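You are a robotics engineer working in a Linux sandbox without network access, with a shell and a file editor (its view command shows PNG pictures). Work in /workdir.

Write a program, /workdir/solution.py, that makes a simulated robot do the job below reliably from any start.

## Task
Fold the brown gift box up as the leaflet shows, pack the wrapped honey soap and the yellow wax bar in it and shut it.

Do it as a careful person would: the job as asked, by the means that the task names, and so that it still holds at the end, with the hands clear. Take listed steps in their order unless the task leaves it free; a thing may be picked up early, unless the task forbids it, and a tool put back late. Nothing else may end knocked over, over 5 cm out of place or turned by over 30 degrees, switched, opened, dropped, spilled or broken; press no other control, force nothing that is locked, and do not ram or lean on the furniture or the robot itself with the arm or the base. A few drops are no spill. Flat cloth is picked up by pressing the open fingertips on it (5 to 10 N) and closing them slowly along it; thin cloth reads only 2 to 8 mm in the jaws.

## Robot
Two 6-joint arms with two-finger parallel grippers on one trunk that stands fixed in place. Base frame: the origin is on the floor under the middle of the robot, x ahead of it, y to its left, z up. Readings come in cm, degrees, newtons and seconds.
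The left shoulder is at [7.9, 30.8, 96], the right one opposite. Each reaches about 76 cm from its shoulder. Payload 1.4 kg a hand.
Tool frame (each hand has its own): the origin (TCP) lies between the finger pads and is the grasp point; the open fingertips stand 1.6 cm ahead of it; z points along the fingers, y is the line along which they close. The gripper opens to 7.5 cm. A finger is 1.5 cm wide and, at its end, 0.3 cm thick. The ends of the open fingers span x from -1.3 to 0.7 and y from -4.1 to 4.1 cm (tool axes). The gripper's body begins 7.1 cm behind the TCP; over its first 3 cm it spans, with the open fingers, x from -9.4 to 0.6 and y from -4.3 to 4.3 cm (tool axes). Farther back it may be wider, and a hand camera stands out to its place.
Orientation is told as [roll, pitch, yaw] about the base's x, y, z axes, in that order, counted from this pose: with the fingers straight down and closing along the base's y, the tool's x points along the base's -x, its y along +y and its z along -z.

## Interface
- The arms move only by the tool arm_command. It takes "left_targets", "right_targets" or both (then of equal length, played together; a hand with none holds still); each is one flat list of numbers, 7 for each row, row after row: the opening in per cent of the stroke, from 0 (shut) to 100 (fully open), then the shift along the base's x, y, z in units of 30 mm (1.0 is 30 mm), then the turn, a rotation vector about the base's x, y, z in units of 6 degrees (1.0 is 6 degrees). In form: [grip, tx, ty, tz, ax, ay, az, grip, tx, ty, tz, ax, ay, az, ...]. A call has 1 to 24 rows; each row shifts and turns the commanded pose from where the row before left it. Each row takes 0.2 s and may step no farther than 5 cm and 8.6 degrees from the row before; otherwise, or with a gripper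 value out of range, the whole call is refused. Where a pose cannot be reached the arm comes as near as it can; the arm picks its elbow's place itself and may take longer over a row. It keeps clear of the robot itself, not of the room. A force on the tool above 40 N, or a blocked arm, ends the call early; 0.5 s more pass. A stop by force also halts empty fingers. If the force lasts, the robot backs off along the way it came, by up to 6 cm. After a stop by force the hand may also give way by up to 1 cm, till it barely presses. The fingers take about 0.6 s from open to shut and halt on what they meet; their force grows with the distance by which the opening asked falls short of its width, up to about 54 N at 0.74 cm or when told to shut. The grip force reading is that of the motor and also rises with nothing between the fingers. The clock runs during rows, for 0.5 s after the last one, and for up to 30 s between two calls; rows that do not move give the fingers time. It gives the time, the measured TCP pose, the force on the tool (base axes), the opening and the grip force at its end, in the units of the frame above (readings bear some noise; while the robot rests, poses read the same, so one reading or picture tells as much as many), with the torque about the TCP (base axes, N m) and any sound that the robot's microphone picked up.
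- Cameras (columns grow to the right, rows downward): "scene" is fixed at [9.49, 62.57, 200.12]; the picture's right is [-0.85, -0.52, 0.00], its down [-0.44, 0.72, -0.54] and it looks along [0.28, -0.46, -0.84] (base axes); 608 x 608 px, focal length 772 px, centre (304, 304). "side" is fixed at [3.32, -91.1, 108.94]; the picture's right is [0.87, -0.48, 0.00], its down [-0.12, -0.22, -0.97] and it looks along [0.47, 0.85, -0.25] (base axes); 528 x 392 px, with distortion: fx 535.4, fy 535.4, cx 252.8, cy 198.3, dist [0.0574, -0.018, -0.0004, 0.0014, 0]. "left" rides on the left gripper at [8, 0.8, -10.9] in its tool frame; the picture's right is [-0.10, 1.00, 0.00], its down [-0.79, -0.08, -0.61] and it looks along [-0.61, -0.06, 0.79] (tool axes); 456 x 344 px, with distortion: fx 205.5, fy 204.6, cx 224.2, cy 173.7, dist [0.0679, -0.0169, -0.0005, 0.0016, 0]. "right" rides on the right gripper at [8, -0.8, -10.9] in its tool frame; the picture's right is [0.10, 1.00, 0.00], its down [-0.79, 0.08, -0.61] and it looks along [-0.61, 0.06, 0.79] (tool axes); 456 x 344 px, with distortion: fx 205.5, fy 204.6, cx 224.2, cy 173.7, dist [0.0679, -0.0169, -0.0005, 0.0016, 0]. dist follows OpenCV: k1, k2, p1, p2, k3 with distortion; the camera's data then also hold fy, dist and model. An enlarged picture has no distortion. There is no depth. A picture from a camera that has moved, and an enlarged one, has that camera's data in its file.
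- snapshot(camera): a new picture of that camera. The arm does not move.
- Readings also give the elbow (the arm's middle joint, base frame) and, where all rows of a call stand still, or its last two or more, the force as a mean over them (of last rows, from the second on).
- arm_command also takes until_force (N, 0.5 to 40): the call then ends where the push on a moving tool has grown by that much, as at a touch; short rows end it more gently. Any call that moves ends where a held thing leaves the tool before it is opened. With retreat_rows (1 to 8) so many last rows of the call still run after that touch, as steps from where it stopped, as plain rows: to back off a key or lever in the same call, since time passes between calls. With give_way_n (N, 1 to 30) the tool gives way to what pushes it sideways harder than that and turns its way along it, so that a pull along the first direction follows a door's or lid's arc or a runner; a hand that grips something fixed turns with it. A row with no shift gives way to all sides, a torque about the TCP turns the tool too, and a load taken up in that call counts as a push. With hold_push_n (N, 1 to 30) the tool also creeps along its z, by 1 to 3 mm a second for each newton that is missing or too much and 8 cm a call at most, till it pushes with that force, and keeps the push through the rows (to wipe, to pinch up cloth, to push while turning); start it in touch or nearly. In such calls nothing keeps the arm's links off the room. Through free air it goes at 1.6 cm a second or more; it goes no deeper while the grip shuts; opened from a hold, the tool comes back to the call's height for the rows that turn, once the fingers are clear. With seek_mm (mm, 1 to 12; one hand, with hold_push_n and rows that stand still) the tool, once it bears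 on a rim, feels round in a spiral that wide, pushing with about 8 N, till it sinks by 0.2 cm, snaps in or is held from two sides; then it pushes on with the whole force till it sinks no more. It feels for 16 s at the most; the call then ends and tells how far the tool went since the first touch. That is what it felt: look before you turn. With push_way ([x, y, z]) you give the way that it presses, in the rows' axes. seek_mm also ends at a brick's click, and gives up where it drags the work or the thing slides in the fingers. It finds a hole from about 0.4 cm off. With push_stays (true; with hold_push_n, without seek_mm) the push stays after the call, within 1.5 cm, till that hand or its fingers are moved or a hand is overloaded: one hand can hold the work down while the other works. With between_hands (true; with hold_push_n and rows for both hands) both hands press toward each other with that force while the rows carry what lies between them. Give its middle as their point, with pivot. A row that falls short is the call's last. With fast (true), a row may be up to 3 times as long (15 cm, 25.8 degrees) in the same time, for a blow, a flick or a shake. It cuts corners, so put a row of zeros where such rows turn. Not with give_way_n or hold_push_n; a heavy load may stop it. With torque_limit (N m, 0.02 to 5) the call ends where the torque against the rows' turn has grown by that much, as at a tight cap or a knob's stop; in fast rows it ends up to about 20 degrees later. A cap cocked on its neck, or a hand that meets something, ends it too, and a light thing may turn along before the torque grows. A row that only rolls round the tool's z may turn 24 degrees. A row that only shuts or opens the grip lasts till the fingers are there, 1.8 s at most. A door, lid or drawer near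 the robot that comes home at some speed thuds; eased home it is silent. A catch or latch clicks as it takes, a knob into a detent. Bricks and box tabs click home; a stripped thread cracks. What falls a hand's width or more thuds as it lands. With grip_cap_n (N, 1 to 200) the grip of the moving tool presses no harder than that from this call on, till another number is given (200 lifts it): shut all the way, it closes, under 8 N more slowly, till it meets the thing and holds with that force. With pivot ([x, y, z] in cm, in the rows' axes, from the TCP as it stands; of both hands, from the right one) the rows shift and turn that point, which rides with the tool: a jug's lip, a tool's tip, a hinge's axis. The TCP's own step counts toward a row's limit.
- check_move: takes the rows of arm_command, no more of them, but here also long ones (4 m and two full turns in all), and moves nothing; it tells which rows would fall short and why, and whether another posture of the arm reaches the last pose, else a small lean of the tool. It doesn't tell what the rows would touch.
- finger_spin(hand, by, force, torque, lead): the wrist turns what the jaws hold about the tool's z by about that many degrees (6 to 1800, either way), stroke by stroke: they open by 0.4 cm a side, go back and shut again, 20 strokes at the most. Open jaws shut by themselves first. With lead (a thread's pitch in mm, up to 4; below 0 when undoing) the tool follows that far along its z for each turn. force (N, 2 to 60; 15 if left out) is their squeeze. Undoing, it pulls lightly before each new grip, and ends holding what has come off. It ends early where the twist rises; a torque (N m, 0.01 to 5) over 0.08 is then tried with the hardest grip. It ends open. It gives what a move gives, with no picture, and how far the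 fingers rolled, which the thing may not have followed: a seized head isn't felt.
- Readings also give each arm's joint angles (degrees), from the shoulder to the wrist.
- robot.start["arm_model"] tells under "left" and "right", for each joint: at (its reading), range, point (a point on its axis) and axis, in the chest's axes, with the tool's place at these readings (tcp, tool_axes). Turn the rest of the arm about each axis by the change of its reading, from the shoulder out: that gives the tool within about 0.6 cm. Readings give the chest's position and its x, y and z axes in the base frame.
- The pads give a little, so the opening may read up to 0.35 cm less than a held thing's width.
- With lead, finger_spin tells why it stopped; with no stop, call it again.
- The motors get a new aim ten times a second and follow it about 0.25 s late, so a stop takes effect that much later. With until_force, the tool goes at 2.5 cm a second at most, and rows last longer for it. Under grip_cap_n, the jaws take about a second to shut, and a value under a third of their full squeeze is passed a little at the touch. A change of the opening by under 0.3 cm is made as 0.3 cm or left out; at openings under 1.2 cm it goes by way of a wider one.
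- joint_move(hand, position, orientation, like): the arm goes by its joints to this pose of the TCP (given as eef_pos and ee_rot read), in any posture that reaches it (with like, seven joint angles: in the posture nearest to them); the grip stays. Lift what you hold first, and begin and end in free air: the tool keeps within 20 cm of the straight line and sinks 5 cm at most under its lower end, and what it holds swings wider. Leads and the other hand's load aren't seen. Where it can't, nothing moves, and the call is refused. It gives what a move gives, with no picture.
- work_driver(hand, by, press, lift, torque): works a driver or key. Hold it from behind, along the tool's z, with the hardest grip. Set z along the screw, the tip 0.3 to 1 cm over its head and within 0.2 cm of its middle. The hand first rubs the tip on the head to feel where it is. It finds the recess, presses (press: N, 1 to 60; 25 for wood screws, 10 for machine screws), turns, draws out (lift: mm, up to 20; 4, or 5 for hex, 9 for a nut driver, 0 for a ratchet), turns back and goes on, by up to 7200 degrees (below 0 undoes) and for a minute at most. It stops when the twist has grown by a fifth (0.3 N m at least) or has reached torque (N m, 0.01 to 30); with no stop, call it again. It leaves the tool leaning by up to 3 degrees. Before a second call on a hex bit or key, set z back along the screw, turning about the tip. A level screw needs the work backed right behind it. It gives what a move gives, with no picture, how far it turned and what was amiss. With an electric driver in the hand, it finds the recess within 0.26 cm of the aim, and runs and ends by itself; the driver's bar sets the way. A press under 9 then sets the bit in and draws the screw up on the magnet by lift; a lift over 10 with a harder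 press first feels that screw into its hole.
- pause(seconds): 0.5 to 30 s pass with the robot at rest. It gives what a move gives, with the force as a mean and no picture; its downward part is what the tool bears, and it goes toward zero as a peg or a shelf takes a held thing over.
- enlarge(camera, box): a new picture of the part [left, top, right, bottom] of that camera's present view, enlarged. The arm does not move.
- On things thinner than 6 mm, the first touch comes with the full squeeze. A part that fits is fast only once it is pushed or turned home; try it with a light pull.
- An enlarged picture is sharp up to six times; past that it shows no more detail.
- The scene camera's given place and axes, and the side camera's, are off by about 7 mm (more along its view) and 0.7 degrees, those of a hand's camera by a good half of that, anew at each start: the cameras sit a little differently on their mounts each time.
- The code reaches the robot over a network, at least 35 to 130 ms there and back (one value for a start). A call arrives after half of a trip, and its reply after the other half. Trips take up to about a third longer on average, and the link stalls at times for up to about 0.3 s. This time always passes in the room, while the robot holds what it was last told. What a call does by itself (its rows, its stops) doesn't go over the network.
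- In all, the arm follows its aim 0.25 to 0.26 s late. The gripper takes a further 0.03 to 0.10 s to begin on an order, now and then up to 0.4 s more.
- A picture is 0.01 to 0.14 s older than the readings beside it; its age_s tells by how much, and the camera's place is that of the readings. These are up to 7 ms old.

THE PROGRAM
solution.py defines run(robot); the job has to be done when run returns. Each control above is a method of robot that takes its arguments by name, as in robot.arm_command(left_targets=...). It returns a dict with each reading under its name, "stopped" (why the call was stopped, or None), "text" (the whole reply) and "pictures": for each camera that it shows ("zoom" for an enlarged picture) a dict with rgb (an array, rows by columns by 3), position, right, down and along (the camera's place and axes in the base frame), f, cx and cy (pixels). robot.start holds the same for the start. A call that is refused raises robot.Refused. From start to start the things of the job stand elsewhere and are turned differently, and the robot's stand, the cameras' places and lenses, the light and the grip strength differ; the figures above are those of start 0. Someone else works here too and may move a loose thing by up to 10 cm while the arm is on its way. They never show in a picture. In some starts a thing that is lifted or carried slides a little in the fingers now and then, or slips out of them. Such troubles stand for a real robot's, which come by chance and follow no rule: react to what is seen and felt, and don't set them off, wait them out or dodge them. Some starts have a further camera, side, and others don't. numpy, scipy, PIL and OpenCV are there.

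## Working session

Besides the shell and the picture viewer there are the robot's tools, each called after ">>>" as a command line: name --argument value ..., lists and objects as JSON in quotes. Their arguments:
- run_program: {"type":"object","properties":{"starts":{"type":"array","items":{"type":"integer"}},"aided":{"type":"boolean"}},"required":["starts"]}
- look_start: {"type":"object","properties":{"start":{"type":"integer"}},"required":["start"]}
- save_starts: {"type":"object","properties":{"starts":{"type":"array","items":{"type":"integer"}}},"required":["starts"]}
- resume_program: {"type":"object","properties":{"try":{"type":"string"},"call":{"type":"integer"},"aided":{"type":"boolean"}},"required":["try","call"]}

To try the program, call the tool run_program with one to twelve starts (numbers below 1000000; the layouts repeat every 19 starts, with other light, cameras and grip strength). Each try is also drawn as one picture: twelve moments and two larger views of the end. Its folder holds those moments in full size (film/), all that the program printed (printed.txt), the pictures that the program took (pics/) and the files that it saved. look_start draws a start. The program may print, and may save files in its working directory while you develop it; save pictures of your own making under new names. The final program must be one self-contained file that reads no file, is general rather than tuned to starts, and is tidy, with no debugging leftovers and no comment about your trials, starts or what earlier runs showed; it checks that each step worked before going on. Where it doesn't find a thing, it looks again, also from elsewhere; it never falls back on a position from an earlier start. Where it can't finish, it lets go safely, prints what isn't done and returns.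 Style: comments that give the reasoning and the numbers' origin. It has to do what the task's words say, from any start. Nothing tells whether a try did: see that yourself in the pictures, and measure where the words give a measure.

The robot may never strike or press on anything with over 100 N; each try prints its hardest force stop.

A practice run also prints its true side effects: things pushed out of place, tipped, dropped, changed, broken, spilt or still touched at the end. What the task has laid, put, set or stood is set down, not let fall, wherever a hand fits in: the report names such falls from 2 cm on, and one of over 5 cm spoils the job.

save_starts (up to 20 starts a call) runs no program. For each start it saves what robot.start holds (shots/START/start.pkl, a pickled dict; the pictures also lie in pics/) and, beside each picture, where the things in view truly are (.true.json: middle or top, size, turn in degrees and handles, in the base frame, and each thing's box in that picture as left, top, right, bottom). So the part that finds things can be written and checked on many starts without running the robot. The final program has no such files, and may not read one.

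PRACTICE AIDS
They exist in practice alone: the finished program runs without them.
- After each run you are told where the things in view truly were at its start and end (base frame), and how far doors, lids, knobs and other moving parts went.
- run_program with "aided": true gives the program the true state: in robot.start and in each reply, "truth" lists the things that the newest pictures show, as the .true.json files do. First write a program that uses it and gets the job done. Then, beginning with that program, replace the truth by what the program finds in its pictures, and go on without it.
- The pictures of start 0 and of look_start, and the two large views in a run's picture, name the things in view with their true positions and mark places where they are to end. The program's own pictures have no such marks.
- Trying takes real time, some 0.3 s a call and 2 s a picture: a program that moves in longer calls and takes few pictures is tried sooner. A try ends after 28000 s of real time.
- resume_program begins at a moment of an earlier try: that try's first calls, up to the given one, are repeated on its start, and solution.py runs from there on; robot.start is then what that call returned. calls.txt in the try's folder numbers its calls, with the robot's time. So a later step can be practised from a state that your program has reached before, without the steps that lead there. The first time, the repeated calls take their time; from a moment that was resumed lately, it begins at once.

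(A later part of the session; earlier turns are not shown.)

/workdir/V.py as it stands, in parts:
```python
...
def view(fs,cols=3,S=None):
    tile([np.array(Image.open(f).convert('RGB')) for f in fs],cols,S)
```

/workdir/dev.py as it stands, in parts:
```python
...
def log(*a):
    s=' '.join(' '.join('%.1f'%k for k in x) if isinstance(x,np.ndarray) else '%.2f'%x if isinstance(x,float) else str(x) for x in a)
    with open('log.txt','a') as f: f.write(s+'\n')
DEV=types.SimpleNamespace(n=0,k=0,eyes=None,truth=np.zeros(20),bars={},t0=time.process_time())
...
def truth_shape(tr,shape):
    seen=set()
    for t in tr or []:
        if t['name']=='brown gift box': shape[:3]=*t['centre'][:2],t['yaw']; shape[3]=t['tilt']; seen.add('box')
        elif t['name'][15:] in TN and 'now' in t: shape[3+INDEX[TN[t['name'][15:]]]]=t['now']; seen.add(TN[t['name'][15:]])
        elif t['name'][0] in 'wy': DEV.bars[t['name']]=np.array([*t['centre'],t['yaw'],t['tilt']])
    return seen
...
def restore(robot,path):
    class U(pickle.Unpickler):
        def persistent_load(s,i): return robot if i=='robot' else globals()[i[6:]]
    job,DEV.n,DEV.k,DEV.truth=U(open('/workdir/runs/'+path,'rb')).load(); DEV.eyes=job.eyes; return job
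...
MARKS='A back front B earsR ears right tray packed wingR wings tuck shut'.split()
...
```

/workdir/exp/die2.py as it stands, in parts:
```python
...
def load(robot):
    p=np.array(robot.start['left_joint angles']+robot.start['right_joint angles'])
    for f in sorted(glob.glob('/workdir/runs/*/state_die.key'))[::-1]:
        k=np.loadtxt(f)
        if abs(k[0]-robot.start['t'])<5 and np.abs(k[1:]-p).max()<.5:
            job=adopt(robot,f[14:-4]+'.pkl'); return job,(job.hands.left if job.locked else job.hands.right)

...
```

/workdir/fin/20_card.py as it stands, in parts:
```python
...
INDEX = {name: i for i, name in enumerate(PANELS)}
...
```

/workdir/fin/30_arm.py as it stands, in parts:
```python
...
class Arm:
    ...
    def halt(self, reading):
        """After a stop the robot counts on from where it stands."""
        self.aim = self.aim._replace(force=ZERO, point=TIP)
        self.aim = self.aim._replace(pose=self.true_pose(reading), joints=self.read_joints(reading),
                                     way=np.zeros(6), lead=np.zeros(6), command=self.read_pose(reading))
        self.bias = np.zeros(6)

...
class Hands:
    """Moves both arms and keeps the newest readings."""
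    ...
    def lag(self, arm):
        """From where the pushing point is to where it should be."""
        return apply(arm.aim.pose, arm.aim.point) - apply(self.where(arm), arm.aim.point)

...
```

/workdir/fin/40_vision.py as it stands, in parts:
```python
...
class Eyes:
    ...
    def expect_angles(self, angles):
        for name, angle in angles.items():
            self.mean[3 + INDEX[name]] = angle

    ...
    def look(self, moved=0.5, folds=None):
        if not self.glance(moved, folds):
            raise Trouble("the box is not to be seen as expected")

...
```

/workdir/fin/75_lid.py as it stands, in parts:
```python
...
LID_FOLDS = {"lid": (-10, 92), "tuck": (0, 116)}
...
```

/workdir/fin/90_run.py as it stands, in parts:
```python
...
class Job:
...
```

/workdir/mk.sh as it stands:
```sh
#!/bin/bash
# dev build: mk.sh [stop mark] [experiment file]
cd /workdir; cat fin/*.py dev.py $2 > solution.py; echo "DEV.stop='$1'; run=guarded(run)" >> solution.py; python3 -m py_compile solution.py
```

```bash
cd /workdir && cut -c1-220 runs/120_start363/log.txt | sed 's/ [RL]\(frea\|baea\|ou\)=\(89\|90\|91\)//g'; ls runs/120_start363; cat V.py
```

```text
STEP shut the lid 0
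PEEK row 675 38.7 -1.4 -91.0 0.0 front=90 back=90 lid=6 tuck=58 Rto=82 Rin=97 Rwi=103 Lwi=101
   F 3.7 -1.0 2.8 -0.2 0.1 -0.2 gap 7.49 0.00 lagR 0.0 0.0 -0.0 lagL -0.1 -0.0 -0.1
PEEK row 679 38.7 -1.4 -91.0 0.0 front=90 back=91 lid=8 tuck=71 Rto=82 Rin=97 Rwi=103 Lwi=101
   F 0.6 0.2 1.9 -0.9 -0.2 0.2 gap 7.49 0.00 lagR -0.0 0.0 -0.0 lagL -0.1 -0.0 -0.1
PEEK row 683 38.7 -1.4 -91.0 0.0 front=90 back=91 lid=10 tuck=87 Rto=82 Rin=97 Rwi=103 Lwi=101
   F 2.3 -1.3 4.0 -0.4 -0.9 0.4 gap 7.49 0.00 lagR -0.0 0.0 -0.0 lagL -0.1 -0.1 0.0
PEEK row 687 38.7 -1.4 -91.0 0.0 front=90 back=91 lid=8 tuck=103 Rto=82 Rin=97 Rwi=103 Lwi=101
   F -3.9 2.2 3.2 0.0 0.3 -0.2 gap 7.49 0.10 lagR -0.0 0.0 -0.0 lagL -0.4 -0.2 0.0
  lag 688 l -0.0 0.1 14.9 | 0.1 -0.8 -0.4
PEEK row 691 38.7 -1.4 -91.0 0.0 front=90 back=91 lid=4 tuck=115 Rto=82 Rin=97 Rwi=103 Lwi=101
   F 2.5 -2.4 4.5 -0.5 0.2 -0.6 gap 4.80 0.70 lagR -0.0 0.0 -0.0 lagL -0.8 -0.1 -0.4
PEEK row 696 38.7 -1.4 -91.0 0.0 front=90 back=91 lid=14 tuck=115 Rto=82 Rin=97 Rwi=103 Lwi=101
   F -2.3 2.4 2.8 2.8 0.1 -0.1 gap 4.42 8.60 lagR 0.1 -0.1 -0.1 lagL 0.2 0.0 -0.3
PEEK row 700 38.7 -1.4 -91.0 0.0 front=90 back=91 lid=27 tuck=115 Rto=82 Rin=97 Rwi=103 Lto=84 Lwi=101
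   F -0.8 0.3 5.7 2.5 0.4 0.0 gap 4.54 3.60 lagR 0.1 -0.1 -0.0 lagL 0.2 -0.0 -0.5
PEEK row 704 38.7 -1.4 -91.0 0.0 front=90 back=91 lid=38 tuck=115 Rto=82 Rin=97 Rwi=103 Lto=84 Lwi=101
   F -3.2 1.1 7.6 3.2 0.1 -0.1 gap 4.68 5.40 lagR 0.1 -0.1 -0.0 lagL 0.3 0.0 -0.6
PEEK row 708 38.7 -1.4 -91.0 0.0 front=90 back=91 lid=53 tuck=115 Rto=82 Rin=97 Rwi=103 Lto=84 Lin=95 Lwi=101
   F -3.6 0.5 7.7 2.6 -0.4 -0.2 gap 4.92 6.10 lagR 0.1 -0.1 -0.1 lagL 0.5 0.1 0.1
PEEK row 712 38.8 -1.4 -91.0 0.0 front=90 back=91 lid=59 tuck=115 Rto=82 Rin=97 Rwi=103 Lto=84 Lin=95 Lwi=101
   F -3.2 -0.5 7.5 3.3 1.6 0.2 gap 5.21 10.30 lagR 0.0 -0.1 -0.0 lagL 0.2 0.1 0.2
PEEK row 716 38.9 -1.4 -91.0 0.0 front=90 back=91 lid=63 tuck=115 Rto=82 Rin=97 Rwi=102 Lto=84 Lin=95 Lwi=101
   F -4.0 2.2 6.8 2.5 -0.1 -0.5 gap 5.47 12.40 lagR -0.1 -0.1 -0.1 lagL -0.1 0.1 0.1
PEEK lid67 719 38.9 -1.4 -91.0 0.0 front=90 back=91 lid=63 tuck=115 Rto=82 Rin=97 Rwi=102 Lto=84 Lin=95 Lwi=101
PEEK opened 725 37.7 -0.8 -91.0 0.0 front=90 back=91 lid=76 tuck=101 Rto=82 Rin=97 Rwi=102 Lto=84 Lin=95 Lwi=101
  lag 726 l -0.0 0.1 8.4 | 0.3 0.8 0.7
PEEK row 729 37.4 -0.7 -91.0 0.0 front=90 back=91 lid=82 tuck=97 Rto=82 Rin=97 Rwi=102 Lto=84 Lin=95 Lwi=101
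   F 5.8 -5.5 2.7 -0.1 -0.3 -0.7 gap 7.49 0.10 lagR 0.1 0.1 0.0 lagL 0.8 -0.3 0.7
  lag 730 l -0.0 -0.1 7.6 | 0.4 0.7 0.2
PEEK row 733 37.4 -0.7 -91.0 0.0 front=90 back=91 lid=83 tuck=96 Rto=82 Rin=97 Rwi=102 Lto=84 Lin=95 Lwi=101
   F -2.5 2.0 4.0 0.0 -0.9 -1.7 gap 7.49 0.00 lagR 0.0 0.1 0.0 lagL 0.7 -0.4 0.2
PEEK row 737 37.4 -0.7 -91.0 0.0 front=89 back=91 lid=91 tuck=88 Rto=82 Rin=97 Rwi=102 Lto=84 Lin=95 Lwi=101
   F -0.5 1.2 8.7 -0.1 -0.5 -1.1 gap 7.49 0.10 lagR 0.1 0.1 0.0 lagL 0.6 -0.3 0.2
fit113 c746 lrs q0.98/551 box 36.5 0.2 -91 (err -0.9 0.9 0) lid=85 tuck=91
PEEK end 750 37.4 -0.7 -91.0 0.0 Rto=82 Rin=97 Rwi=102 Lto=84 Lin=95 Lwi=101
MARK shut call 750 t 1177.00 cpu 4
END calls 750 cpu 4
calls.txt
film
film.png
fit113.jpg
log.txt
peek0675_row.jpg
peek0679_row.jpg
peek0683_row.jpg
peek0687_row.jpg
peek0691_row.jpg
peek0696_row.jpg
peek0700_row.jpg
peek0704_row.jpg
peek0708_row.jpg
peek0712_row.jpg
peek0716_row.jpg
peek0719_lid67.jpg
peek0725_opened.jpg
peek0729_row.jpg
peek0733_row.jpg
peek0737_row.jpg
peek0750_end.jpg
pics
printed.txt
solution.py
state_shut.key
state_shut.pkl
import glob,pickle,json,time,os
from PIL import Image
for f in sorted(glob.glob('/workdir/fin/*.py'))+['/workdir/dev.py']: exec(compile(open(f).read(),f,'exec'))
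np.set_printoptions(precision=2,suppress=True,linewidth=170)
def rundir(run='last'): return sorted(glob.glob('/workdir/runs/*'))[-1] if run=='last' else sorted(glob.glob('/workdir/runs/%s*'%run))[-1]
def tile(T,cols,S=None):
    if S: T=[cv2.resize(t,(S,int(t.shape[0]*S/t.shape[1])),interpolation=cv2.INTER_AREA) for t in T]
    h=max(t.shape[0] for t in T); w=max(t.shape[1] for t in T); W=np.zeros((h*((len(T)+cols-1)//cols),w*cols,3),np.uint8)
    for i,t in enumerate(T): W[i//cols*h:i//cols*h+t.shape[0],i%cols*w:i%cols*w+t.shape[1]]=t
    Image.fromarray(W).save('/workdir/pics/sheet.png')
def shot(s): return pickle.load(open('/workdir/shots/%d/start.pkl'%s,'rb'))
def shot_truth(s):
    tr={}
    for f in glob.glob(f'/workdir/shots/{s}/pics/*.true.json'):
        for t in json.load(open(f))['things']: tr[t['name']]=t
    return tr
def load_pics(path):
    out=[]
    for d in pickle.load(open(path,'rb')):
        p=Picture(d['camera'],d,lambda e:d['eye'],None); p.clear=np.unpackbits(d['clear'])[:p.light.size].reshape(p.light.shape); p.balance(d['cloth']); out.append(p)
    return out
def view(fs,cols=3,S=None):
    tile([np.array(Image.open(f).convert('RGB')) for f in fs],cols,S)
```

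```bash
cd /workdir && cat > exp_lid.py <<'E'
_pa=Hands.push_along
def pa(self,arm,waypoints,each=2,step=0.6,gain=0.7):
    for w in waypoints:
        _pa(self,arm,[w],each,step,gain)
        r=self.reading
        log('   F',DEV.n,np.array(r['left_contact_force']),np.array(r['right_contact_force']),'gap',r['left_gripper_width'],r['left_grip_force'],'lagR',self.lag(self.right),'lagL',self.lag(self.left))
        truth_shape(r.get('truth'),DEV.truth); log('      ',DEV.truth[:4],[round(DEV.truth[3+INDEX[n]]) for n in ('back','lid','tuck','left wing','right wing')])
Hands.push_along=pa
E
./mk.sh shut exp_lid.py; grep -n "^67[0-9]\|^68[0-5]" runs/119_start363/calls.txt | cut -c1-100;  head -12 runs/120_start363/calls.txt | cut -c1-100
```

```text
670:670 1096.3 s arm_command
671:671 1097.2 s arm_command
672:672 1098.8 s arm_command
673:673 1100.2 s arm_command
674:674 1101.4 s arm_command
675:675 1102.5 s arm_command
676:676 1103.8 s arm_command
677:677 1104.8 s arm_command
678:678 1106.0 s arm_command
679:679 1107.4 s arm_command
680:680 1108.6 s arm_command
681:681 1109.8 s arm_command
682:682 1111.3 s arm_command
683:683 1112.8 s arm_command
684:684 1113.0 s enlarge
685:685 1113.1 s enlarge
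1 2.4 s arm_command
2 4.4 s arm_command
3 4.5 s enlarge
4 6.8 s arm_command
5 6.9 s enlarge
6 8.9 s arm_command
7 9.0 s enlarge
8 10.8 s arm_command
9 10.9 s enlarge
10 13.0 s arm_command
11 13.1 s enlarge
12 15.1 s arm_command
```

>>> resume_program --try "119_start363" --call 666 --aided true

```text
start 363: the program ran to its end; ended at 1170 s after 42 calls; force stops 0; side effects: none; picture: runs/121_start363/film.png
truly, at the start (base frame, cm): brown gift box middle [37.4, -2.8, 74.1], turned -103.0 degrees; wrapped honey soap middle [39.5, 24.8, 75.0], turned -9.0 degrees; brown gift box inside top [37.8, -2.9, 74.3], turned -103.0 degrees; yellow wax bar middle [48.8, -34.9, 74.8], turned 13.0 degrees; brown gift box left front ear middle [31.7, 10.2, 74.1], turned to -0.0 degrees (shut 90.0, open 0.0); brown gift box right outer wall middle [34.7, -15.0, 74.1], turned to -0.0 degrees (shut 90.0, open 0.0); brown gift box right wall top middle [33.9, -18.4, 74.1], turned to 0.0 degrees (shut 90.0, open 0.0); brown gift box right inner wall middle [33.2, -21.7, 74.1], turned to 0.0 degrees (shut 90.0, open 0.0); brown gift box right back ear middle [43.1, -15.7, 74.1], turned to 0.0 degrees (shut 90.0, open 0.0); brown gift box left outer wall middle [40.2, 9.4, 74.1], turned to -0.0 degrees (shut 90.0, open 0.0); brown gift box left wall top middle [40.9, 12.8, 74.1], turned to 0.0 degrees (shut 90.0, open 0.0); brown gift box right front ear middle [26.7, -12.0, 74.1], turned to -0.0 degrees (shut 90.0, open 0.0); brown gift box left inner wall middle [41.7, 16.2, 74.1], turned to 0.0 degrees (shut 90.0, open 0.0); brown gift box front wall middle [29.1, -0.9, 74.1], turned to 0.0 degrees (shut 90.0, open 0.0); brown gift box back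 wall middle [45.8, -4.7, 74.1], turned to -0.0 degrees (shut 90.0, open 0.0); brown gift box right lid wing middle [51.7, -16.8, 74.1], turned to 0.0 degrees (shut 90.0, open 0.0)
truly, at the end (base frame, cm): brown gift box middle [37.6, -0.8, 74.1], turned -92.0 degrees; wrapped honey soap middle [38.8, 1.9, 75.3], turned -5.0 degrees; yellow wax bar middle [38.2, -4.4, 75.1], turned -2.0 degrees; brown gift box right wall top middle [37.3, -9.9, 80.5], turned to 82.5 degrees (shut 90.0, open 0.0); brown gift box left wall top middle [37.8, 8.2, 80.5], turned to 83.9 degrees (shut 90.0, open 0.0); brown gift box left outer wall middle [37.8, 8.5, 77.3], turned to 89.6 degrees (shut 90.0, open 0.0); brown gift box right outer wall middle [37.3, -10.2, 77.3], turned to 89.6 degrees (shut 90.0, open 0.0); brown gift box left inner wall middle [37.8, 7.8, 77.4], turned to 95.4 degrees (shut 90.0, open 0.0); brown gift box right inner wall middle [37.3, -9.5, 77.4], turned to 96.8 degrees (shut 90.0, open 0.0); brown gift box left lid wing middle [37.9, 6.9, 77.9], turned to 101.0 degrees (shut 90.0, open 0.0); brown gift box right lid wing middle [37.4, -8.5, 78.0], turned to 102.5 degrees (shut 90.0, open 0.0); brown gift box lid middle [37.6, -0.8, 80.2], turned to 91.4 degrees (shut 90.0, open 0.0); brown gift box front wall middle [32.1, -0.7, 77.3], turned to 89.3 degrees (shut 90.0, open 0.0); brown gift box tuck flap middle [32.4, -0.7, 77.2], turned to 88.2 degrees (shut 90.0, open 0.0); brown gift box back wall middle [42.9, -1.0, 77.3], turned to 91.1 degrees (shut 90.0, open 0.0)
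truly, parts that move: brown gift box left front ear turns from 90 (shut) to 0 (open) degrees: -0 at the start, -0 to -0 on the way, -0 at the end; brown gift box right outer wall turns from 90 (shut) to 0 (open) degrees: -0 at the start, -0 to 89.6 on the way, 89.6 at the end; brown gift box right wall top turns from 90 (shut) to 0 (open) degrees: 0 at the start, 0 to 82.5 on the way, 82.5 at the end; brown gift box right inner wall turns from 90 (shut) to 0 (open) degrees: 0 at the start, 0 to 96.8 on the way, 96.8 at the end; brown gift box right back ear turns from 90 (shut) to 0 (open) degrees: 0 at the start, 0 to 0 on the way, 0 at the end; brown gift box left outer wall turns from 90 (shut) to 0 (open) degrees: -0 at the start, -0 to 89.6 on the way, 89.6 at the end; brown gift box left wall top turns from 90 (shut) to 0 (open) degrees: 0 at the start, 0 to 83.9 on the way, 83.9 at the end; brown gift box right front ear turns from 90 (shut) to 0 (open) degrees: -0 at the start, -0 to 89.5 on the way, 89.5 at the end
```

```bash
cd /workdir && cut -c1-220 runs/121_start363/log.txt | sed 's/ [RL]\(frea\|baea\|ou\)=\(89\|90\|91\)//g'
```

```text
STEP shut the lid 0
   F 672 6.8 -4.4 4.5 1.6 -0.3 -0.6 gap 7.49 0.10 lagR 0.0 0.1 -0.0 lagL -0.1 -0.1 -0.2
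       38.7 -1.4 -91.0 0.0 [90, 5, 58, 101, 103]
   F 673 6.7 -4.3 4.1 2.4 -0.8 -0.2 gap 7.49 0.00 lagR 0.0 0.1 -0.0 lagL 0.1 -0.1 -0.0
       38.7 -1.4 -91.0 0.0 [91, 9, 72, 101, 103]
   F 674 2.4 -2.2 3.5 2.2 -0.3 0.1 gap 7.49 0.10 lagR 0.0 0.1 -0.0 lagL -0.1 -0.2 -0.0
       38.7 -1.4 -91.0 0.0 [91, 9, 88, 101, 103]
   F 675 -8.3 5.1 1.9 1.1 -0.2 -0.9 gap 7.49 0.00 lagR 0.0 0.1 -0.0 lagL -0.3 -0.2 0.1
       38.7 -1.4 -91.0 0.0 [91, 8, 104, 101, 103]
  lag 676 l -0.0 0.1 14.9 | 0.1 -0.7 -0.3
   F 676 -2.9 2.2 5.8 1.7 0.2 0.3 gap 4.82 0.60 lagR 0.0 0.1 -0.0 lagL -0.7 -0.1 -0.3
       38.7 -1.4 -91.0 0.0 [90, 5, 115, 101, 103]
   F 678 5.6 -3.7 5.3 -1.7 -0.8 0.1 gap 4.51 0.30 lagR 0.1 0.1 0.0 lagL 0.2 0.1 -0.3
       38.7 -1.4 -91.0 0.0 [91, 15, 115, 101, 103]
   F 679 -0.2 0.6 6.5 2.2 0.1 -1.4 gap 4.56 3.20 lagR 0.1 0.1 -0.0 lagL 0.1 0.0 -0.7
       38.7 -1.4 -91.0 0.0 [91, 25, 115, 101, 103]
   F 680 -3.4 0.8 9.2 2.1 -0.1 0.7 gap 4.63 6.40 lagR 0.1 0.1 -0.0 lagL 0.3 -0.0 -0.6
       38.7 -1.4 -91.0 0.0 [91, 38, 115, 101, 103]
  lag 681 l -0.0 -3.5 8.9 | -0.1 0.6 0.5
   F 681 -2.0 0.8 4.2 2.6 1.0 -1.0 gap 4.97 1.10 lagR -0.0 0.0 -0.1 lagL 0.6 0.1 0.5
       38.9 -1.4 -91.0 0.0 [91, 59, 112, 101, 103]
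   F 682 -3.5 1.2 4.5 2.4 0.0 -0.1 gap 5.02 3.60 lagR -0.1 0.0 -0.1 lagL 0.2 0.1 0.3
       38.9 -1.4 -91.0 0.0 [91, 63, 115, 101, 102]
   F 683 -4.2 2.2 6.6 2.9 0.0 0.0 gap 5.38 3.70 lagR -0.1 0.0 -0.1 lagL 0.1 0.1 0.2
       38.9 -1.4 -91.0 0.0 [91, 65, 115, 101, 102]
PEEK lid67 686 38.9 -1.4 -91.0 0.0 front=90 back=91 lid=65 tuck=115 Rto=82 Rin=97 Rwi=102 Lto=84 Lin=95 Lwi=101
PEEK opened 692 37.6 -0.9 -92.0 0.0 front=90 back=91 lid=80 tuck=99 Rto=82 Rin=97 Rwi=102 Lto=84 Lin=95 Lwi=101
  lag 693 l -0.0 0.1 8.4 | 0.3 1.0 0.7
   F 693 3.5 -1.5 2.5 -1.5 0.1 -0.4 gap 7.49 0.10 lagR -0.0 0.1 -0.1 lagL 1.0 -0.3 0.7
       37.6 -0.8 -92.0 0.0 [91, 82, 97, 101, 102]
  lag 694 l -0.0 -0.1 7.6 | 0.4 0.7 0.3
   F 694 2.9 -2.8 3.6 -1.2 -0.3 -0.9 gap 7.49 0.00 lagR -0.0 0.1 -0.1 lagL 0.7 -0.5 0.3
       37.6 -0.8 -92.0 0.0 [91, 85, 94, 101, 102]
  lag 695 l -0.0 -0.2 7.0 | 0.3 0.7 0.2
   F 695 1.0 -0.6 10.1 -1.5 0.4 -0.1 gap 7.49 0.00 lagR -0.0 0.1 -0.1 lagL 0.7 -0.3 0.2
       37.6 -0.8 -92.0 0.0 [91, 91, 88, 101, 102]
fit113 c704 lrs q0.98/543 box 36.6 0.1 -91 (err -1.0 0.9 1) lid=85[91] tuck=90[88]
PEEK end 708 37.6 -0.8 -92.0 0.0 front=89 back=91 lid=91 tuck=88 Rto=82 Rin=97 Rwi=102 Lto=84 Lin=95 Lwi=101
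MARK shut call 708 t 1169.40 cpu 2
END calls 708 cpu 2
```

```bash
cd /workdir && for d in runs/{089,092,096,100,103,114,119}_*; do [ -f $d/log.txt ] && grep -A1 -E "PEEK lid67" $d/log.txt | head -2 | awk -v d=$(basename $d) '{s=""; for(i=8;i<=NF;i++) if($i~/^(lid|tuck)=/) s=s" "$i; printf "%s %s [%s %s %s t%s]%s  ", (NR==1?d:""), $2, $4,$5,$6,$7, s} END{if(NR)print ""}'; done | sed 's/ lid67//; s/_start/ /' | cut -c1-130
```

```text
089 303 [38.1 0.5 -90.0 t0.0] lid=64 tuck=115   opened [37.4 0.9 -90.0 t0.0] lid=76 tuck=101  
089 304 [37.4 0.6 -89.0 t0.0] lid=66 tuck=115   opened [36.5 0.9 -88.0 t0.0] lid=77 tuck=100  
089 305 [37.5 -0.4 -91.0 t0.0] lid=66 tuck=115   opened [36.6 -0.1 -91.0 t0.0] lid=78 tuck=100  
089 306 [39.1 -0.2 -91.0 t0.0] lid=60 tuck=115   opened [38.1 0.3 -91.0 t0.0] lid=70 tuck=104  
089 307 [38.7 0.3 -89.0 t0.0] lid=64 tuck=115   opened [38.3 0.5 -89.0 t0.0] lid=73 tuck=102  
089 308 [37.1 0.5 -90.0 t0.0] lid=61 tuck=115   opened [36.3 1.0 -90.0 t0.0] lid=77 tuck=100  
089 309 [37.8 0.8 -88.0 t0.0] lid=66 tuck=114   opened [37.0 1.2 -89.0 t0.0] lid=78 tuck=100  
089 310 [38.6 0.1 -90.0 t0.0] lid=60 tuck=115   opened [38.1 0.3 -90.0 t0.0] lid=76 tuck=101  
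089 311 [37.2 0.2 -90.0 t0.0] lid=64 tuck=115   opened [36.5 0.6 -90.0 t0.0] lid=78 tuck=100  
092 100 [37.0 0.4 -89.0 t0.0] lid=60 tuck=115   opened [36.4 0.8 -89.0 t0.0] lid=70 tuck=104  
092 311 [37.2 0.3 -90.0 t0.0] lid=62 tuck=115   opened [36.2 0.8 -91.0 t0.0] lid=73 tuck=102  
092 312 [39.6 -0.2 -90.0 t0.0] lid=61 tuck=115   opened [39.0 0.0 -90.0 t0.0] lid=72 tuck=103  
092 313 [38.3 -0.1 -91.0 t0.0] lid=63 tuck=115   opened [37.4 0.4 -90.0 t0.0] lid=81 tuck=98  
092 314 [39.4 0.5 -88.0 t0.0] lid=63 tuck=115   opened [38.7 0.8 -88.0 t0.0] lid=75 tuck=102  
092 315 [39.3 -0.6 -90.0 t0.0] lid=65 tuck=114   opened [38.3 -0.3 -90.0 t0.0] lid=74 tuck=102  
092 316 [38.7 -0.7 -91.0 t0.0] lid=62 tuck=115   opened [38.1 -0.5 -91.0 t0.0] lid=74 tuck=102  
092 317 [38.1 -0.5 -90.0 t0.0] lid=63 tuck=115   opened [37.5 -0.2 -89.0 t0.0] lid=75 tuck=101  
092 318 [38.9 0.2 -91.0 t0.0] lid=66 tuck=115   opened [38.4 0.3 -91.0 t0.0] lid=69 tuck=104  
096 314 [38.8 0.6 -89.0 t0.0] lid=64 tuck=115   opened [37.8 1.0 -88.0 t0.0] lid=81 tuck=98  
096 318 [39.2 0.0 -90.0 t0.0] lid=65 tuck=115   opened [38.4 0.5 -91.0 t0.0] lid=77 tuck=100  
096 320 [39.3 0.8 -88.0 t0.0] lid=67 tuck=111   opened [38.4 1.4 -89.0 t0.0] lid=81 tuck=98  
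096 321 [39.3 -0.3 -92.0 t0.0] lid=64 tuck=112   opened [38.2 0.2 -91.0 t0.0] lid=74 tuck=102  
096 322 [37.8 -0.6 -90.0 t0.0] lid=68 tuck=109   opened [37.0 -0.2 -90.0 t0.0] lid=79 tuck=99  
096 324 [38.1 -0.2 -91.0 t0.0] lid=65 tuck=115   opened [36.8 0.2 -90.0 t0.0] lid=69 tuck=104  
096 326 [37.7 0.4 -90.0 t0.0] lid=62 tuck=115   opened [37.2 0.6 -90.0 t0.0] lid=78 tuck=100  
096 327 [37.6 -0.1 -90.0 t0.0] lid=63 tuck=115   opened [36.9 0.3 -90.0 t0.0] lid=78 tuck=99  
100 328 [38.2 -0.1 -89.0 t0.0] lid=65 tuck=115   opened [37.5 0.2 -89.0 t0.0] lid=77 tuck=100  
100 329 [38.3 -0.1 -89.0 t0.0] lid=66 tuck=115   opened [38.0 0.0 -89.0 t0.0] lid=69 tuck=104  
100 330 [37.1 -0.3 -92.0 t0.0] lid=70 tuck=108   opened [36.3 0.0 -93.0 t0.0] lid=80 tuck=98  
100 331 [38.7 -1.1 -93.0 t0.0] lid=64 tuck=115   opened [37.6 -0.6 -93.0 t0.0] lid=76 tuck=101  
100 332 [38.2 -0.4 -90.0 t0.0] lid=62 tuck=115   opened [37.8 -0.2 -90.0 t0.0] lid=74 tuck=102  
100 333 [39.0 0.1 -89.0 t0.0] lid=60 tuck=115   opened [38.3 0.5 -89.0 t0.0] lid=73 tuck=102  
100 334 [38.8 -0.9 -91.0 t0.0] lid=60 tuck=115   opened [38.2 -0.7 -91.0 t0.0] lid=70 tuck=104  
100 336 [38.3 0.1 -90.0 t0.0] lid=59 tuck=115   opened [37.4 0.5 -90.0 t0.0] lid=79 tuck=99  
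100 337 [39.9 -0.6 -90.0 t0.0] lid=68 tuck=111   opened [38.7 0.1 -91.0 t0.0] lid=80 tuck=98  
103 338 [39.0 0.3 -89.0 t0.0] lid=60 tuck=115   opened [38.1 0.6 -89.0 t0.0] lid=73 tuck=102  
103 339 [39.7 0.8 -90.0 t0.0] lid=60 tuck=115   opened [39.0 1.1 -91.0 t0.0] lid=68 tuck=104  
103 340 [38.7 0.5 -92.0 t0.0] lid=61 tuck=115   opened [37.9 0.8 -91.0 t0.0] lid=64 tuck=105  
103 341 [38.5 -0.2 -91.0 t0.0] lid=69 tuck=110   opened [37.6 0.2 -91.0 t0.0] lid=80 tuck=98  
103 342 [38.7 0.4 -90.0 t0.0] lid=61 tuck=115   opened [38.3 0.7 -90.0 t0.0] lid=77 tuck=100  
103 343 [38.7 0.0 -90.0 t0.0] lid=66 tuck=115   opened [37.8 0.3 -89.0 t0.0] lid=78 tuck=99  
103 345 [37.9 0.4 -90.0 t0.0] lid=67 tuck=115   opened [36.9 0.8 -90.0 t0.0] lid=81 tuck=98  
103 347 [38.0 1.3 -89.0 t0.0] lid=62 tuck=115   opened [37.5 1.5 -89.0 t0.0] lid=73 tuck=103  
114 341 [38.1 -0.6 -91.0 t0.0] lid=66 tuck=110   opened [37.3 0.0 -91.0 t0.0] lid=81 tuck=98  
114 348 [38.5 0.0 -91.0 t0.0] lid=62 tuck=115   opened [37.6 0.4 -92.0 t0.0] lid=70 tuck=104  
114 349 [38.6 -0.5 -93.0 t0.0] lid=64 tuck=115   opened [37.7 -0.1 -93.0 t0.0] lid=76 tuck=101  
114 350 [38.4 -0.6 -91.0 t0.0] lid=62 tuck=115   opened [37.7 -0.3 -90.0 t0.0] lid=79 tuck=99  
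114 352 [39.2 0.0 -89.0 t0.0] lid=65 tuck=115   opened [38.4 0.3 -90.0 t0.0] lid=76 tuck=101  
114 354 [38.7 0.0 -91.0 t0.0] lid=61 tuck=115   opened [38.2 0.2 -91.0 t0.0] lid=70 tuck=104  
114 355 [38.5 -0.6 -92.0 t0.0] lid=64 tuck=115   opened [37.5 -0.1 -91.0 t0.0] lid=76 tuck=101  
119 344 [39.3 -0.1 -90.0 t0.0] lid=62 tuck=115   opened [38.9 0.2 -89.0 t0.0] lid=74 tuck=102  
119 356 [38.6 -0.3 -91.0 t0.0] lid=67 tuck=115   opened [37.8 0.1 -91.0 t0.0] lid=78 tuck=100  
119 357 [38.5 0.4 -90.0 t0.0] lid=60 tuck=115   opened [37.6 0.7 -91.0 t0.0] lid=75 tuck=102  
119 359 [38.4 0.0 -90.0 t0.0] lid=59 tuck=115   opened [37.5 0.3 -90.0 t0.0] lid=69 tuck=104  
119 360 [37.9 -0.4 -91.0 t0.0] lid=64 tuck=115   opened [37.2 -0.3 -91.0 t0.0] lid=71 tuck=103  
119 361 [38.3 0.6 -90.0 t0.0] lid=66 tuck=114   opened [37.2 1.1 -88.0 t0.0] lid=79 tuck=99  
119 362 [37.7 -0.6 -89.0 t0.0] lid=61 tuck=115   opened [36.7 -0.4 -89.0 t0.0] lid=75 tuck=101  
119 363 [38.8 -1.5 -90.0 t8.0] lid=45 tuck=115   opened [38.1 -1.8 -89.0 t0.0] lid=25 tuck=86  
119 364 [37.8 0.2 -89.0 t0.0] lid=67 tuck=111   opened [36.8 0.8 -89.0 t0.0] lid=78 tuck=100  
```

```bash
cd /workdir && cat > exp_adopt.py <<'E'
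def adopted(job,robot):
    old=restore(robot,'119_start363/state_tuck.pkl'); DEV.skip=MARKS.index('tuck'); vars(job).update(vars(old))
    vars(old.eyes).setdefault('blocked',set()); job.hands.reading=robot.start
    for a in job.hands.arms: a.halt(robot.start)
    job.eyes.expect_angles({"lid": 90, "tuck": 90}); job.eyes.look(moved=2, folds=LID_FOLDS)
Job.__init__=adopted
E
./mk.sh shut exp_adopt.py;  grep -n "^69[89]\|^70[0-5]" runs/119_start363/calls.txt | cut -c1-100
```

```text
698:698 1151.2 s arm_command
699:699 1154.5 s arm_command
700:700 1157.5 s arm_command
701:701 1159.9 s arm_command
702:702 1160.0 s enlarge
703:703 1160.1 s enlarge
704:704 1160.2 s enlarge
705:705 1165.2 s arm_command
```

>>> resume_program --try "119_start363" --call 701 --aided true

```text
start 363: the program ran to its end; ended at 1247 s after 44 calls; force stops 0; side effects: none; picture: runs/122_start363/film.png
truly, at the start (base frame, cm): brown gift box middle [37.4, -2.8, 74.1], turned -103.0 degrees; wrapped honey soap middle [39.5, 24.8, 75.0], turned -9.0 degrees; brown gift box inside top [37.8, -2.9, 74.3], turned -103.0 degrees; yellow wax bar middle [48.8, -34.9, 74.8], turned 13.0 degrees; brown gift box left front ear middle [31.7, 10.2, 74.1], turned to -0.0 degrees (shut 90.0, open 0.0); brown gift box right outer wall middle [34.7, -15.0, 74.1], turned to -0.0 degrees (shut 90.0, open 0.0); brown gift box right wall top middle [33.9, -18.4, 74.1], turned to 0.0 degrees (shut 90.0, open 0.0); brown gift box right inner wall middle [33.2, -21.7, 74.1], turned to 0.0 degrees (shut 90.0, open 0.0); brown gift box right back ear middle [43.1, -15.7, 74.1], turned to 0.0 degrees (shut 90.0, open 0.0); brown gift box left outer wall middle [40.2, 9.4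, 74.1], turned to -0.0 degrees (shut 90.0, open 0.0); brown gift box left wall top middle [40.9, 12.8, 74.1], turned to 0.0 degrees (shut 90.0, open 0.0); brown gift box right front ear middle [26.7, -12.0, 74.1], turned to -0.0 degrees (shut 90.0, open 0.0); brown gift box left inner wall middle [41.7, 16.2, 74.1], turned to 0.0 degrees (shut 90.0, open 0.0); brown gift box front wall middle [29.1, -0.9, 74.1], turned to 0.0 degrees (shut 90.0, open 0.0); brown gift box back wall middle [45.8, -4.7, 74.1], turned to -0.0 degrees (shut 90.0, open 0.0); brown gift box right lid wing middle [51.7, -16.8, 74.1], turned to 0.0 degrees (shut 90.0, open 0.0)
truly, at the end (base frame, cm): brown gift box middle [36.1, -1.5, 74.1], turned -88.0 degrees; wrapped honey soap middle [37.2, 1.3, 75.3], turned 0.0 degrees; yellow wax bar middle [37.0, -5.1, 75.1], turned 2.0 degrees; brown gift box right wall top middle [36.3, -10.5, 80.5], turned to 82.5 degrees (shut 90.0, open 0.0); brown gift box left wall top middle [35.9, 7.5, 80.5], turned to 84.0 degrees (shut 90.0, open 0.0); brown gift box right outer wall middle [36.4, -10.8, 77.3], turned to 89.6 degrees (shut 90.0, open 0.0); brown gift box right inner wall middle [36.3, -10.1, 77.4], turned to 96.8 degrees (shut 90.0, open 0.0); brown gift box left outer wall middle [35.8, 7.9, 77.3], turned to 89.6 degrees (shut 90.0, open 0.0); brown gift box right lid wing middle [36.4, -9.2, 78.0], turned to 102.4 degrees (shut 90.0, open 0.0); brown gift box left inner wall middle [35.9, 7.2, 77.4], turned to 95.3 degrees (shut 90.0, open 0.0); brown gift box left lid wing middle [36.0, 6.3, 77.9], turned to 100.9 degrees (shut 90.0, open 0.0); brown gift box lid middle [36.1, -1.5, 80.2], turned to 91.4 degrees (shut 90.0, open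 0.0); brown gift box front wall middle [30.7, -1.6, 77.3], turned to 89.3 degrees (shut 90.0, open 0.0); brown gift box tuck flap middle [31.0, -1.6, 77.2], turned to 88.2 degrees (shut 90.0, open 0.0); brown gift box back wall middle [41.4, -1.3, 77.3], turned to 91.1 degrees (shut 90.0, open 0.0)
truly, parts that move: brown gift box left front ear turns from 90 (shut) to 0 (open) degrees: -0 at the start, -0 to -0 on the way, -0 at the end; brown gift box right outer wall turns from 90 (shut) to 0 (open) degrees: -0 at the start, -0 to 89.6 on the way, 89.6 at the end; brown gift box right wall top turns from 90 (shut) to 0 (open) degrees: 0 at the start, 0 to 82.5 on the way, 82.5 at the end; brown gift box right inner wall turns from 90 (shut) to 0 (open) degrees: 0 at the start, 0 to 96.8 on the way, 96.8 at the end; brown gift box right back ear turns from 90 (shut) to 0 (open) degrees: 0 at the start, 0 to 0 on the way, 0 at the end; brown gift box left outer wall turns from 90 (shut) to 0 (open) degrees: -0 at the start, -0 to 89.6 on the way, 89.6 at the end; brown gift box left wall top turns from 90 (shut) to 0 (open) degrees: 0 at the start, 0 to 84 on the way, 84 at the end; brown gift box right front ear turns from 90 (shut) to 0 (open) degrees: -0 at the start, -0 to 89.5 on the way, 89.5 at the end
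```

```bash
cd /workdir && cut -c1-220 runs/122_start363/log.txt | sed 's/ [RL]\(frea\|baea\|ou\)=\(89\|90\|91\)//g'
```

```text
fit113 c669 lrs q0.98/589 box 36.2 -1.1 -88 (err -0.9 0.8 0) lid=21[19] tuck=64[66]
STEP shut the lid 0
  lag 682 l -0.0 -3.6 9.8 | 0.1 0.0 -0.7
PEEK lid67 688 37.1 -2.0 -88.0 0.0 front=90 back=91 lid=64 tuck=115 Rto=82 Rin=97 Rwi=102 Lto=84 Lin=95 Lwi=101
PEEK opened 694 36.1 -1.5 -88.0 0.0 front=90 back=91 lid=76 tuck=101 Rto=82 Rin=97 Rwi=102 Lto=84 Lin=95 Lwi=101
fit114 c706 lrs q0.98/588 box 35.2 -0.6 -88 (err -0.9 0.9 0) lid=86[91] tuck=90[88]
PEEK end 710 36.1 -1.5 -88.0 0.0 front=89 back=91 lid=91 tuck=88 Rto=82 Rin=97 Rwi=102 Lto=84 Lin=95 Lwi=101
MARK shut call 710 t 1246.80 cpu 3
END calls 710 cpu 3
```

```bash
cd /workdir && for s in 361 364; do echo "=== $s"; sed -n '1,/MARK A/p' runs/119_start$s/log.txt | cut -c1-260 | grep -v '^fit' | head -24; done; echo; echo == 362;  sed -n '/MARK A/,/MARK back/p' runs/119_start362/log.txt | cut -c1-260 | head -20
```

```text
=== 361
STEP lay the blank out 0
tips left -2.4 0.4 0.1 -0.4 4.58
tips right -0.1 -1.5 1.9 -0.2 3.92
bar27 c51 soap sss q0.92 at 69.8 17.5 1.0 10 (err 0.5 0.4 0.0 0)
bar29 c51 wax  srr q1.00 at 56.1 -43.5 0.8 19 (err 1.0 -0.2 0.0 -1)
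places 34.5 0.0 5.00 38.0 0.0
bar31 c57 soap l q1.00 at 60.0 22.5 1.0 12 (err 0.2 0.3 0.0 1)
bar33 c61 soap l q1.00 at 59.8 22.5 1.0 12 (err -0.0 0.3 0.0 1)
  >> 64 left hand out of reach, approached as far as the arm can: row 12 (row 12: joint 3 at its end (1 is at the shoulder); short by 2.2 cm and 6.0 degrees)
MISHAP 64 the hands are in each other's way or too near the robot
PEEK mishap 67 43.5 -10.7 -52.0 0.0 
  >> 68 stopped in row 10 (left hand): the force on the tool passed its limit at 40 N (the readings are from after the stop); the commanded pose is now the measured one
MISHAP 68 the move was stopped: stopped in row 10 (left hand): the force on the tool passed its limit at 40 N (the readings are from after the stop); the commanded pose is now the measured one
PEEK mishap 71 43.5 -10.7 -52.0 0.0 
recount left True 0.3 0.0 0.1
STEP lay the blank out 2
tips left -0.6 -0.1 0.4 -0.2 0.81
tips right -0.6 -0.5 1.0 0.0 2.47
bar61 c127 soap ssl q0.94 at 60.4 22.6 1.0 13 (err 0.6 0.4 0.0 2)
bar63 c127 wax  srr q1.00 at 56.1 -43.4 0.8 20 (err 1.0 -0.1 0.0 -0)
places 34.5 0.0 5.00 38.0 0.0
bar65 c130 soap l q1.00 at 59.8 22.5 1.0 12 (err -0.0 0.3 0.0 1)
bar67 c148 soap l q0.99 at 40.1 39.0 1.0 0 (err -0.1 0.3 0.0 1)
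stroke 54.9 3.4 43.9 10.3 44.7 -24.6 46.0 -19.4 to 39.9 -6.8 -28.12
=== 364
STEP lay the blank out 0
tips left -3.5 -0.8 -0.8 -0.9 8.97
tips right -0.5 -0.6 1.3 -0.2 2.11
bar27 c51 soap sll q1.00 at 59.0 33.2 1.0 124 (err -0.3 0.1 0.0 -1)
bar29 c51 wax  sss q1.00 at 59.2 -39.5 0.8 83 (err -0.1 -0.4 0.0 -1)
places 33.0 0.0 5.00 38.0 0.0
bar31 c54 soap l q1.00 at 58.8 33.5 1.0 125 (err -0.5 0.4 0.0 -0)
MISHAP 62 the left hand cannot reach [54. 35. 77.]
PEEK mishap 65 45.7 -14.7 -32.0 0.0 
STEP lay the blank out 1
tips left -0.7 -0.5 -0.5 -0.0 1.39
tips right -0.4 -0.2 0.6 -0.1 0.94
bar58 c123 soap sll q1.00 at 58.8 33.1 1.0 126 (err -0.2 0.1 0.0 1)
bar60 c123 wax  sss q1.00 at 59.2 -39.4 0.8 83 (err -0.1 -0.2 0.0 -1)
places 33.0 0.0 5.00 38.0 0.0
bar62 c126 soap l q1.00 at 58.5 33.4 1.0 126 (err -0.5 0.4 0.0 1)
bar64 c144 soap l q1.00 at 40.2 39.1 1.0 179 (err -0.4 0.3 0.0 -1)
bar66 c152 wax  r q1.00 at 49.8 -35.4 0.8 85 (err -0.2 -0.2 0.0 -0)
bar68 c156 wax  r q1.00 at 49.7 -35.3 0.8 86 (err -0.3 -0.1 0.0 1)
bar70 c174 wax  r q1.00 at 39.8 -38.9 0.8 -1 (err -0.1 -0.2 0.0 -0)
stroke 50.9 2.1 39.7 9.4 61.8 -24.8 58.1 -13.0 to 39.7 -8.2 -14.83
stroke 55.5 5.3 44.8 16.0 33.3 -15.5 29.6 -10.3 to 34.4 -1.7 1.13
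stroke 37.6 23.6 34.8 25.3 45.8 -9.5 45.0 -7.3 to 33.0 -0.0 5.00
tips left -0.8 -0.3 0.6 0.1 1.93

== 362
MARK A call 173 t 206.20 cpu 10
STEP fold the back wall 0
tuck gap 7.05
fit67 c185 lrs q0.93/501 box 33.0 -0.1 179 (err 0.1 0.1 1) tuck=9[10]
tuck gap 6.80
  >> 191 stopped in row 11 (right hand): the force on the tool passed its limit at 40 N (the readings are from after the stop); the commanded pose is now the measured one
SLACK right stopped in row 11 (right hand): the force on the tool passed its limit at 40 N (the readings are from after the stop); the commanded pose is now the measured one
MISHAP 191 the move was stopped: stopped in row 11 (right hand): the force on the tool passed its limit at 40 N (the readings are from after the stop); the commanded pose is now the measured one
PEEK mishap 194 32.9 0.3 179.0 0.0 tuck=20
recount right True -0.2 -1.0 0.9
fit68 c205 lrs q0.94/527 box 32.9 0.6 179 (err 0.0 0.1 -0) front=0[0] back=1[-0] tuck=17[20]
STEP fold the back wall 1
fit69 c219 lrs q0.95/297 box 33.0 0.6 179 (err 0.1 0.1 -0) back=69[69] tuck=26[27]
  lag 221 r 0.1 5.1 5.1 | 0.1 0.5 -1.0
  lag 222 r 0.1 3.1 4.6 | -0.1 -0.6 1.0
  lag 223 r 0.1 1.9 3.7 | -0.1 -0.9 0.6
  lag 224 r 0.1 1.4 3.2 | -0.1 -1.1 0.3
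  lag 225 r 0.1 1.3 3.0 | -0.1 -1.0 0.3
PEEK b140 228 32.9 0.5 179.0 0.0 back=144 tuck=21 Rbaea=-19 Lbaea=-19
fit70 c238 lrs q0.92/454 box 33.0 0.8 178 (err 0.1 0.2 -1) back=84[86] Rbaea=-0[-10] Lbaea=-9[-10]
```

```bash
cd /workdir && sed -n '50,72p' runs/119_start361/calls.txt | tr '\n' ';'; echo; sed -n '50,66p' runs/119_start364/calls.txt | tr '\n' ';'; python3 -c "
from V import *
view(['runs/119_start361/peek0067_mishap.jpg','runs/119_start361/peek0071_mishap.jpg','runs/119_start364/peek0065_mishap.jpg'],1)"; python3 - <<'E'
import pickle
s=pickle.load(open('/workdir/shots/0/start.pkl','rb'))
print(s['arm_model']['left']['range'], s['arm_model']['left']['at'])
E
```

```text
50 57.4 s arm_command;51 57.7 s enlarge;52 62.3 s arm_command;53 63.7 s arm_command;54 65.5 s arm_command;55 67.9 s arm_command;56 70.1 s arm_command;57 70.2 s enlarge;58 73.0 s arm_command;59 73.2 s check_move;60 76.2 s arm_command;61 76.2 s enlarge;62 77.5 s arm_command;63 78.7 s arm_command;64 81.8 s arm_command;65 81.8 s enlarge;66 81.9 s enlarge;67 82.0 s enlarge;68 84.6 s arm_command;69 84.7 s enlarge;70 84.8 s enlarge;71 84.9 s enlarge;72 85.9 s arm_command;
50 56.9 s arm_command;51 56.9 s enlarge;52 57.9 s check_move;53 60.5 s arm_command;54 60.6 s enlarge;55 61.6 s arm_command;56 62.8 s arm_command;57 63.8 s arm_command;58 65.2 s arm_command;59 65.9 s arm_command;60 68.3 s arm_command;61 69.1 s arm_command;62 69.8 s arm_command;63 69.9 s enlarge;64 70.0 s enlarge;65 70.0 s enlarge;66 71.1 s arm_command;[[-148.0, 173.0], [-88.0, 118.0], [0.0, 0.0], [2.0, 175.0], [-88.0, 88.0], [2.0, 178.0], [-118.0, 118.0]] [-22.15, 6.13, 0.0, 104.76, 69.05, 90.46, -22.01]
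```

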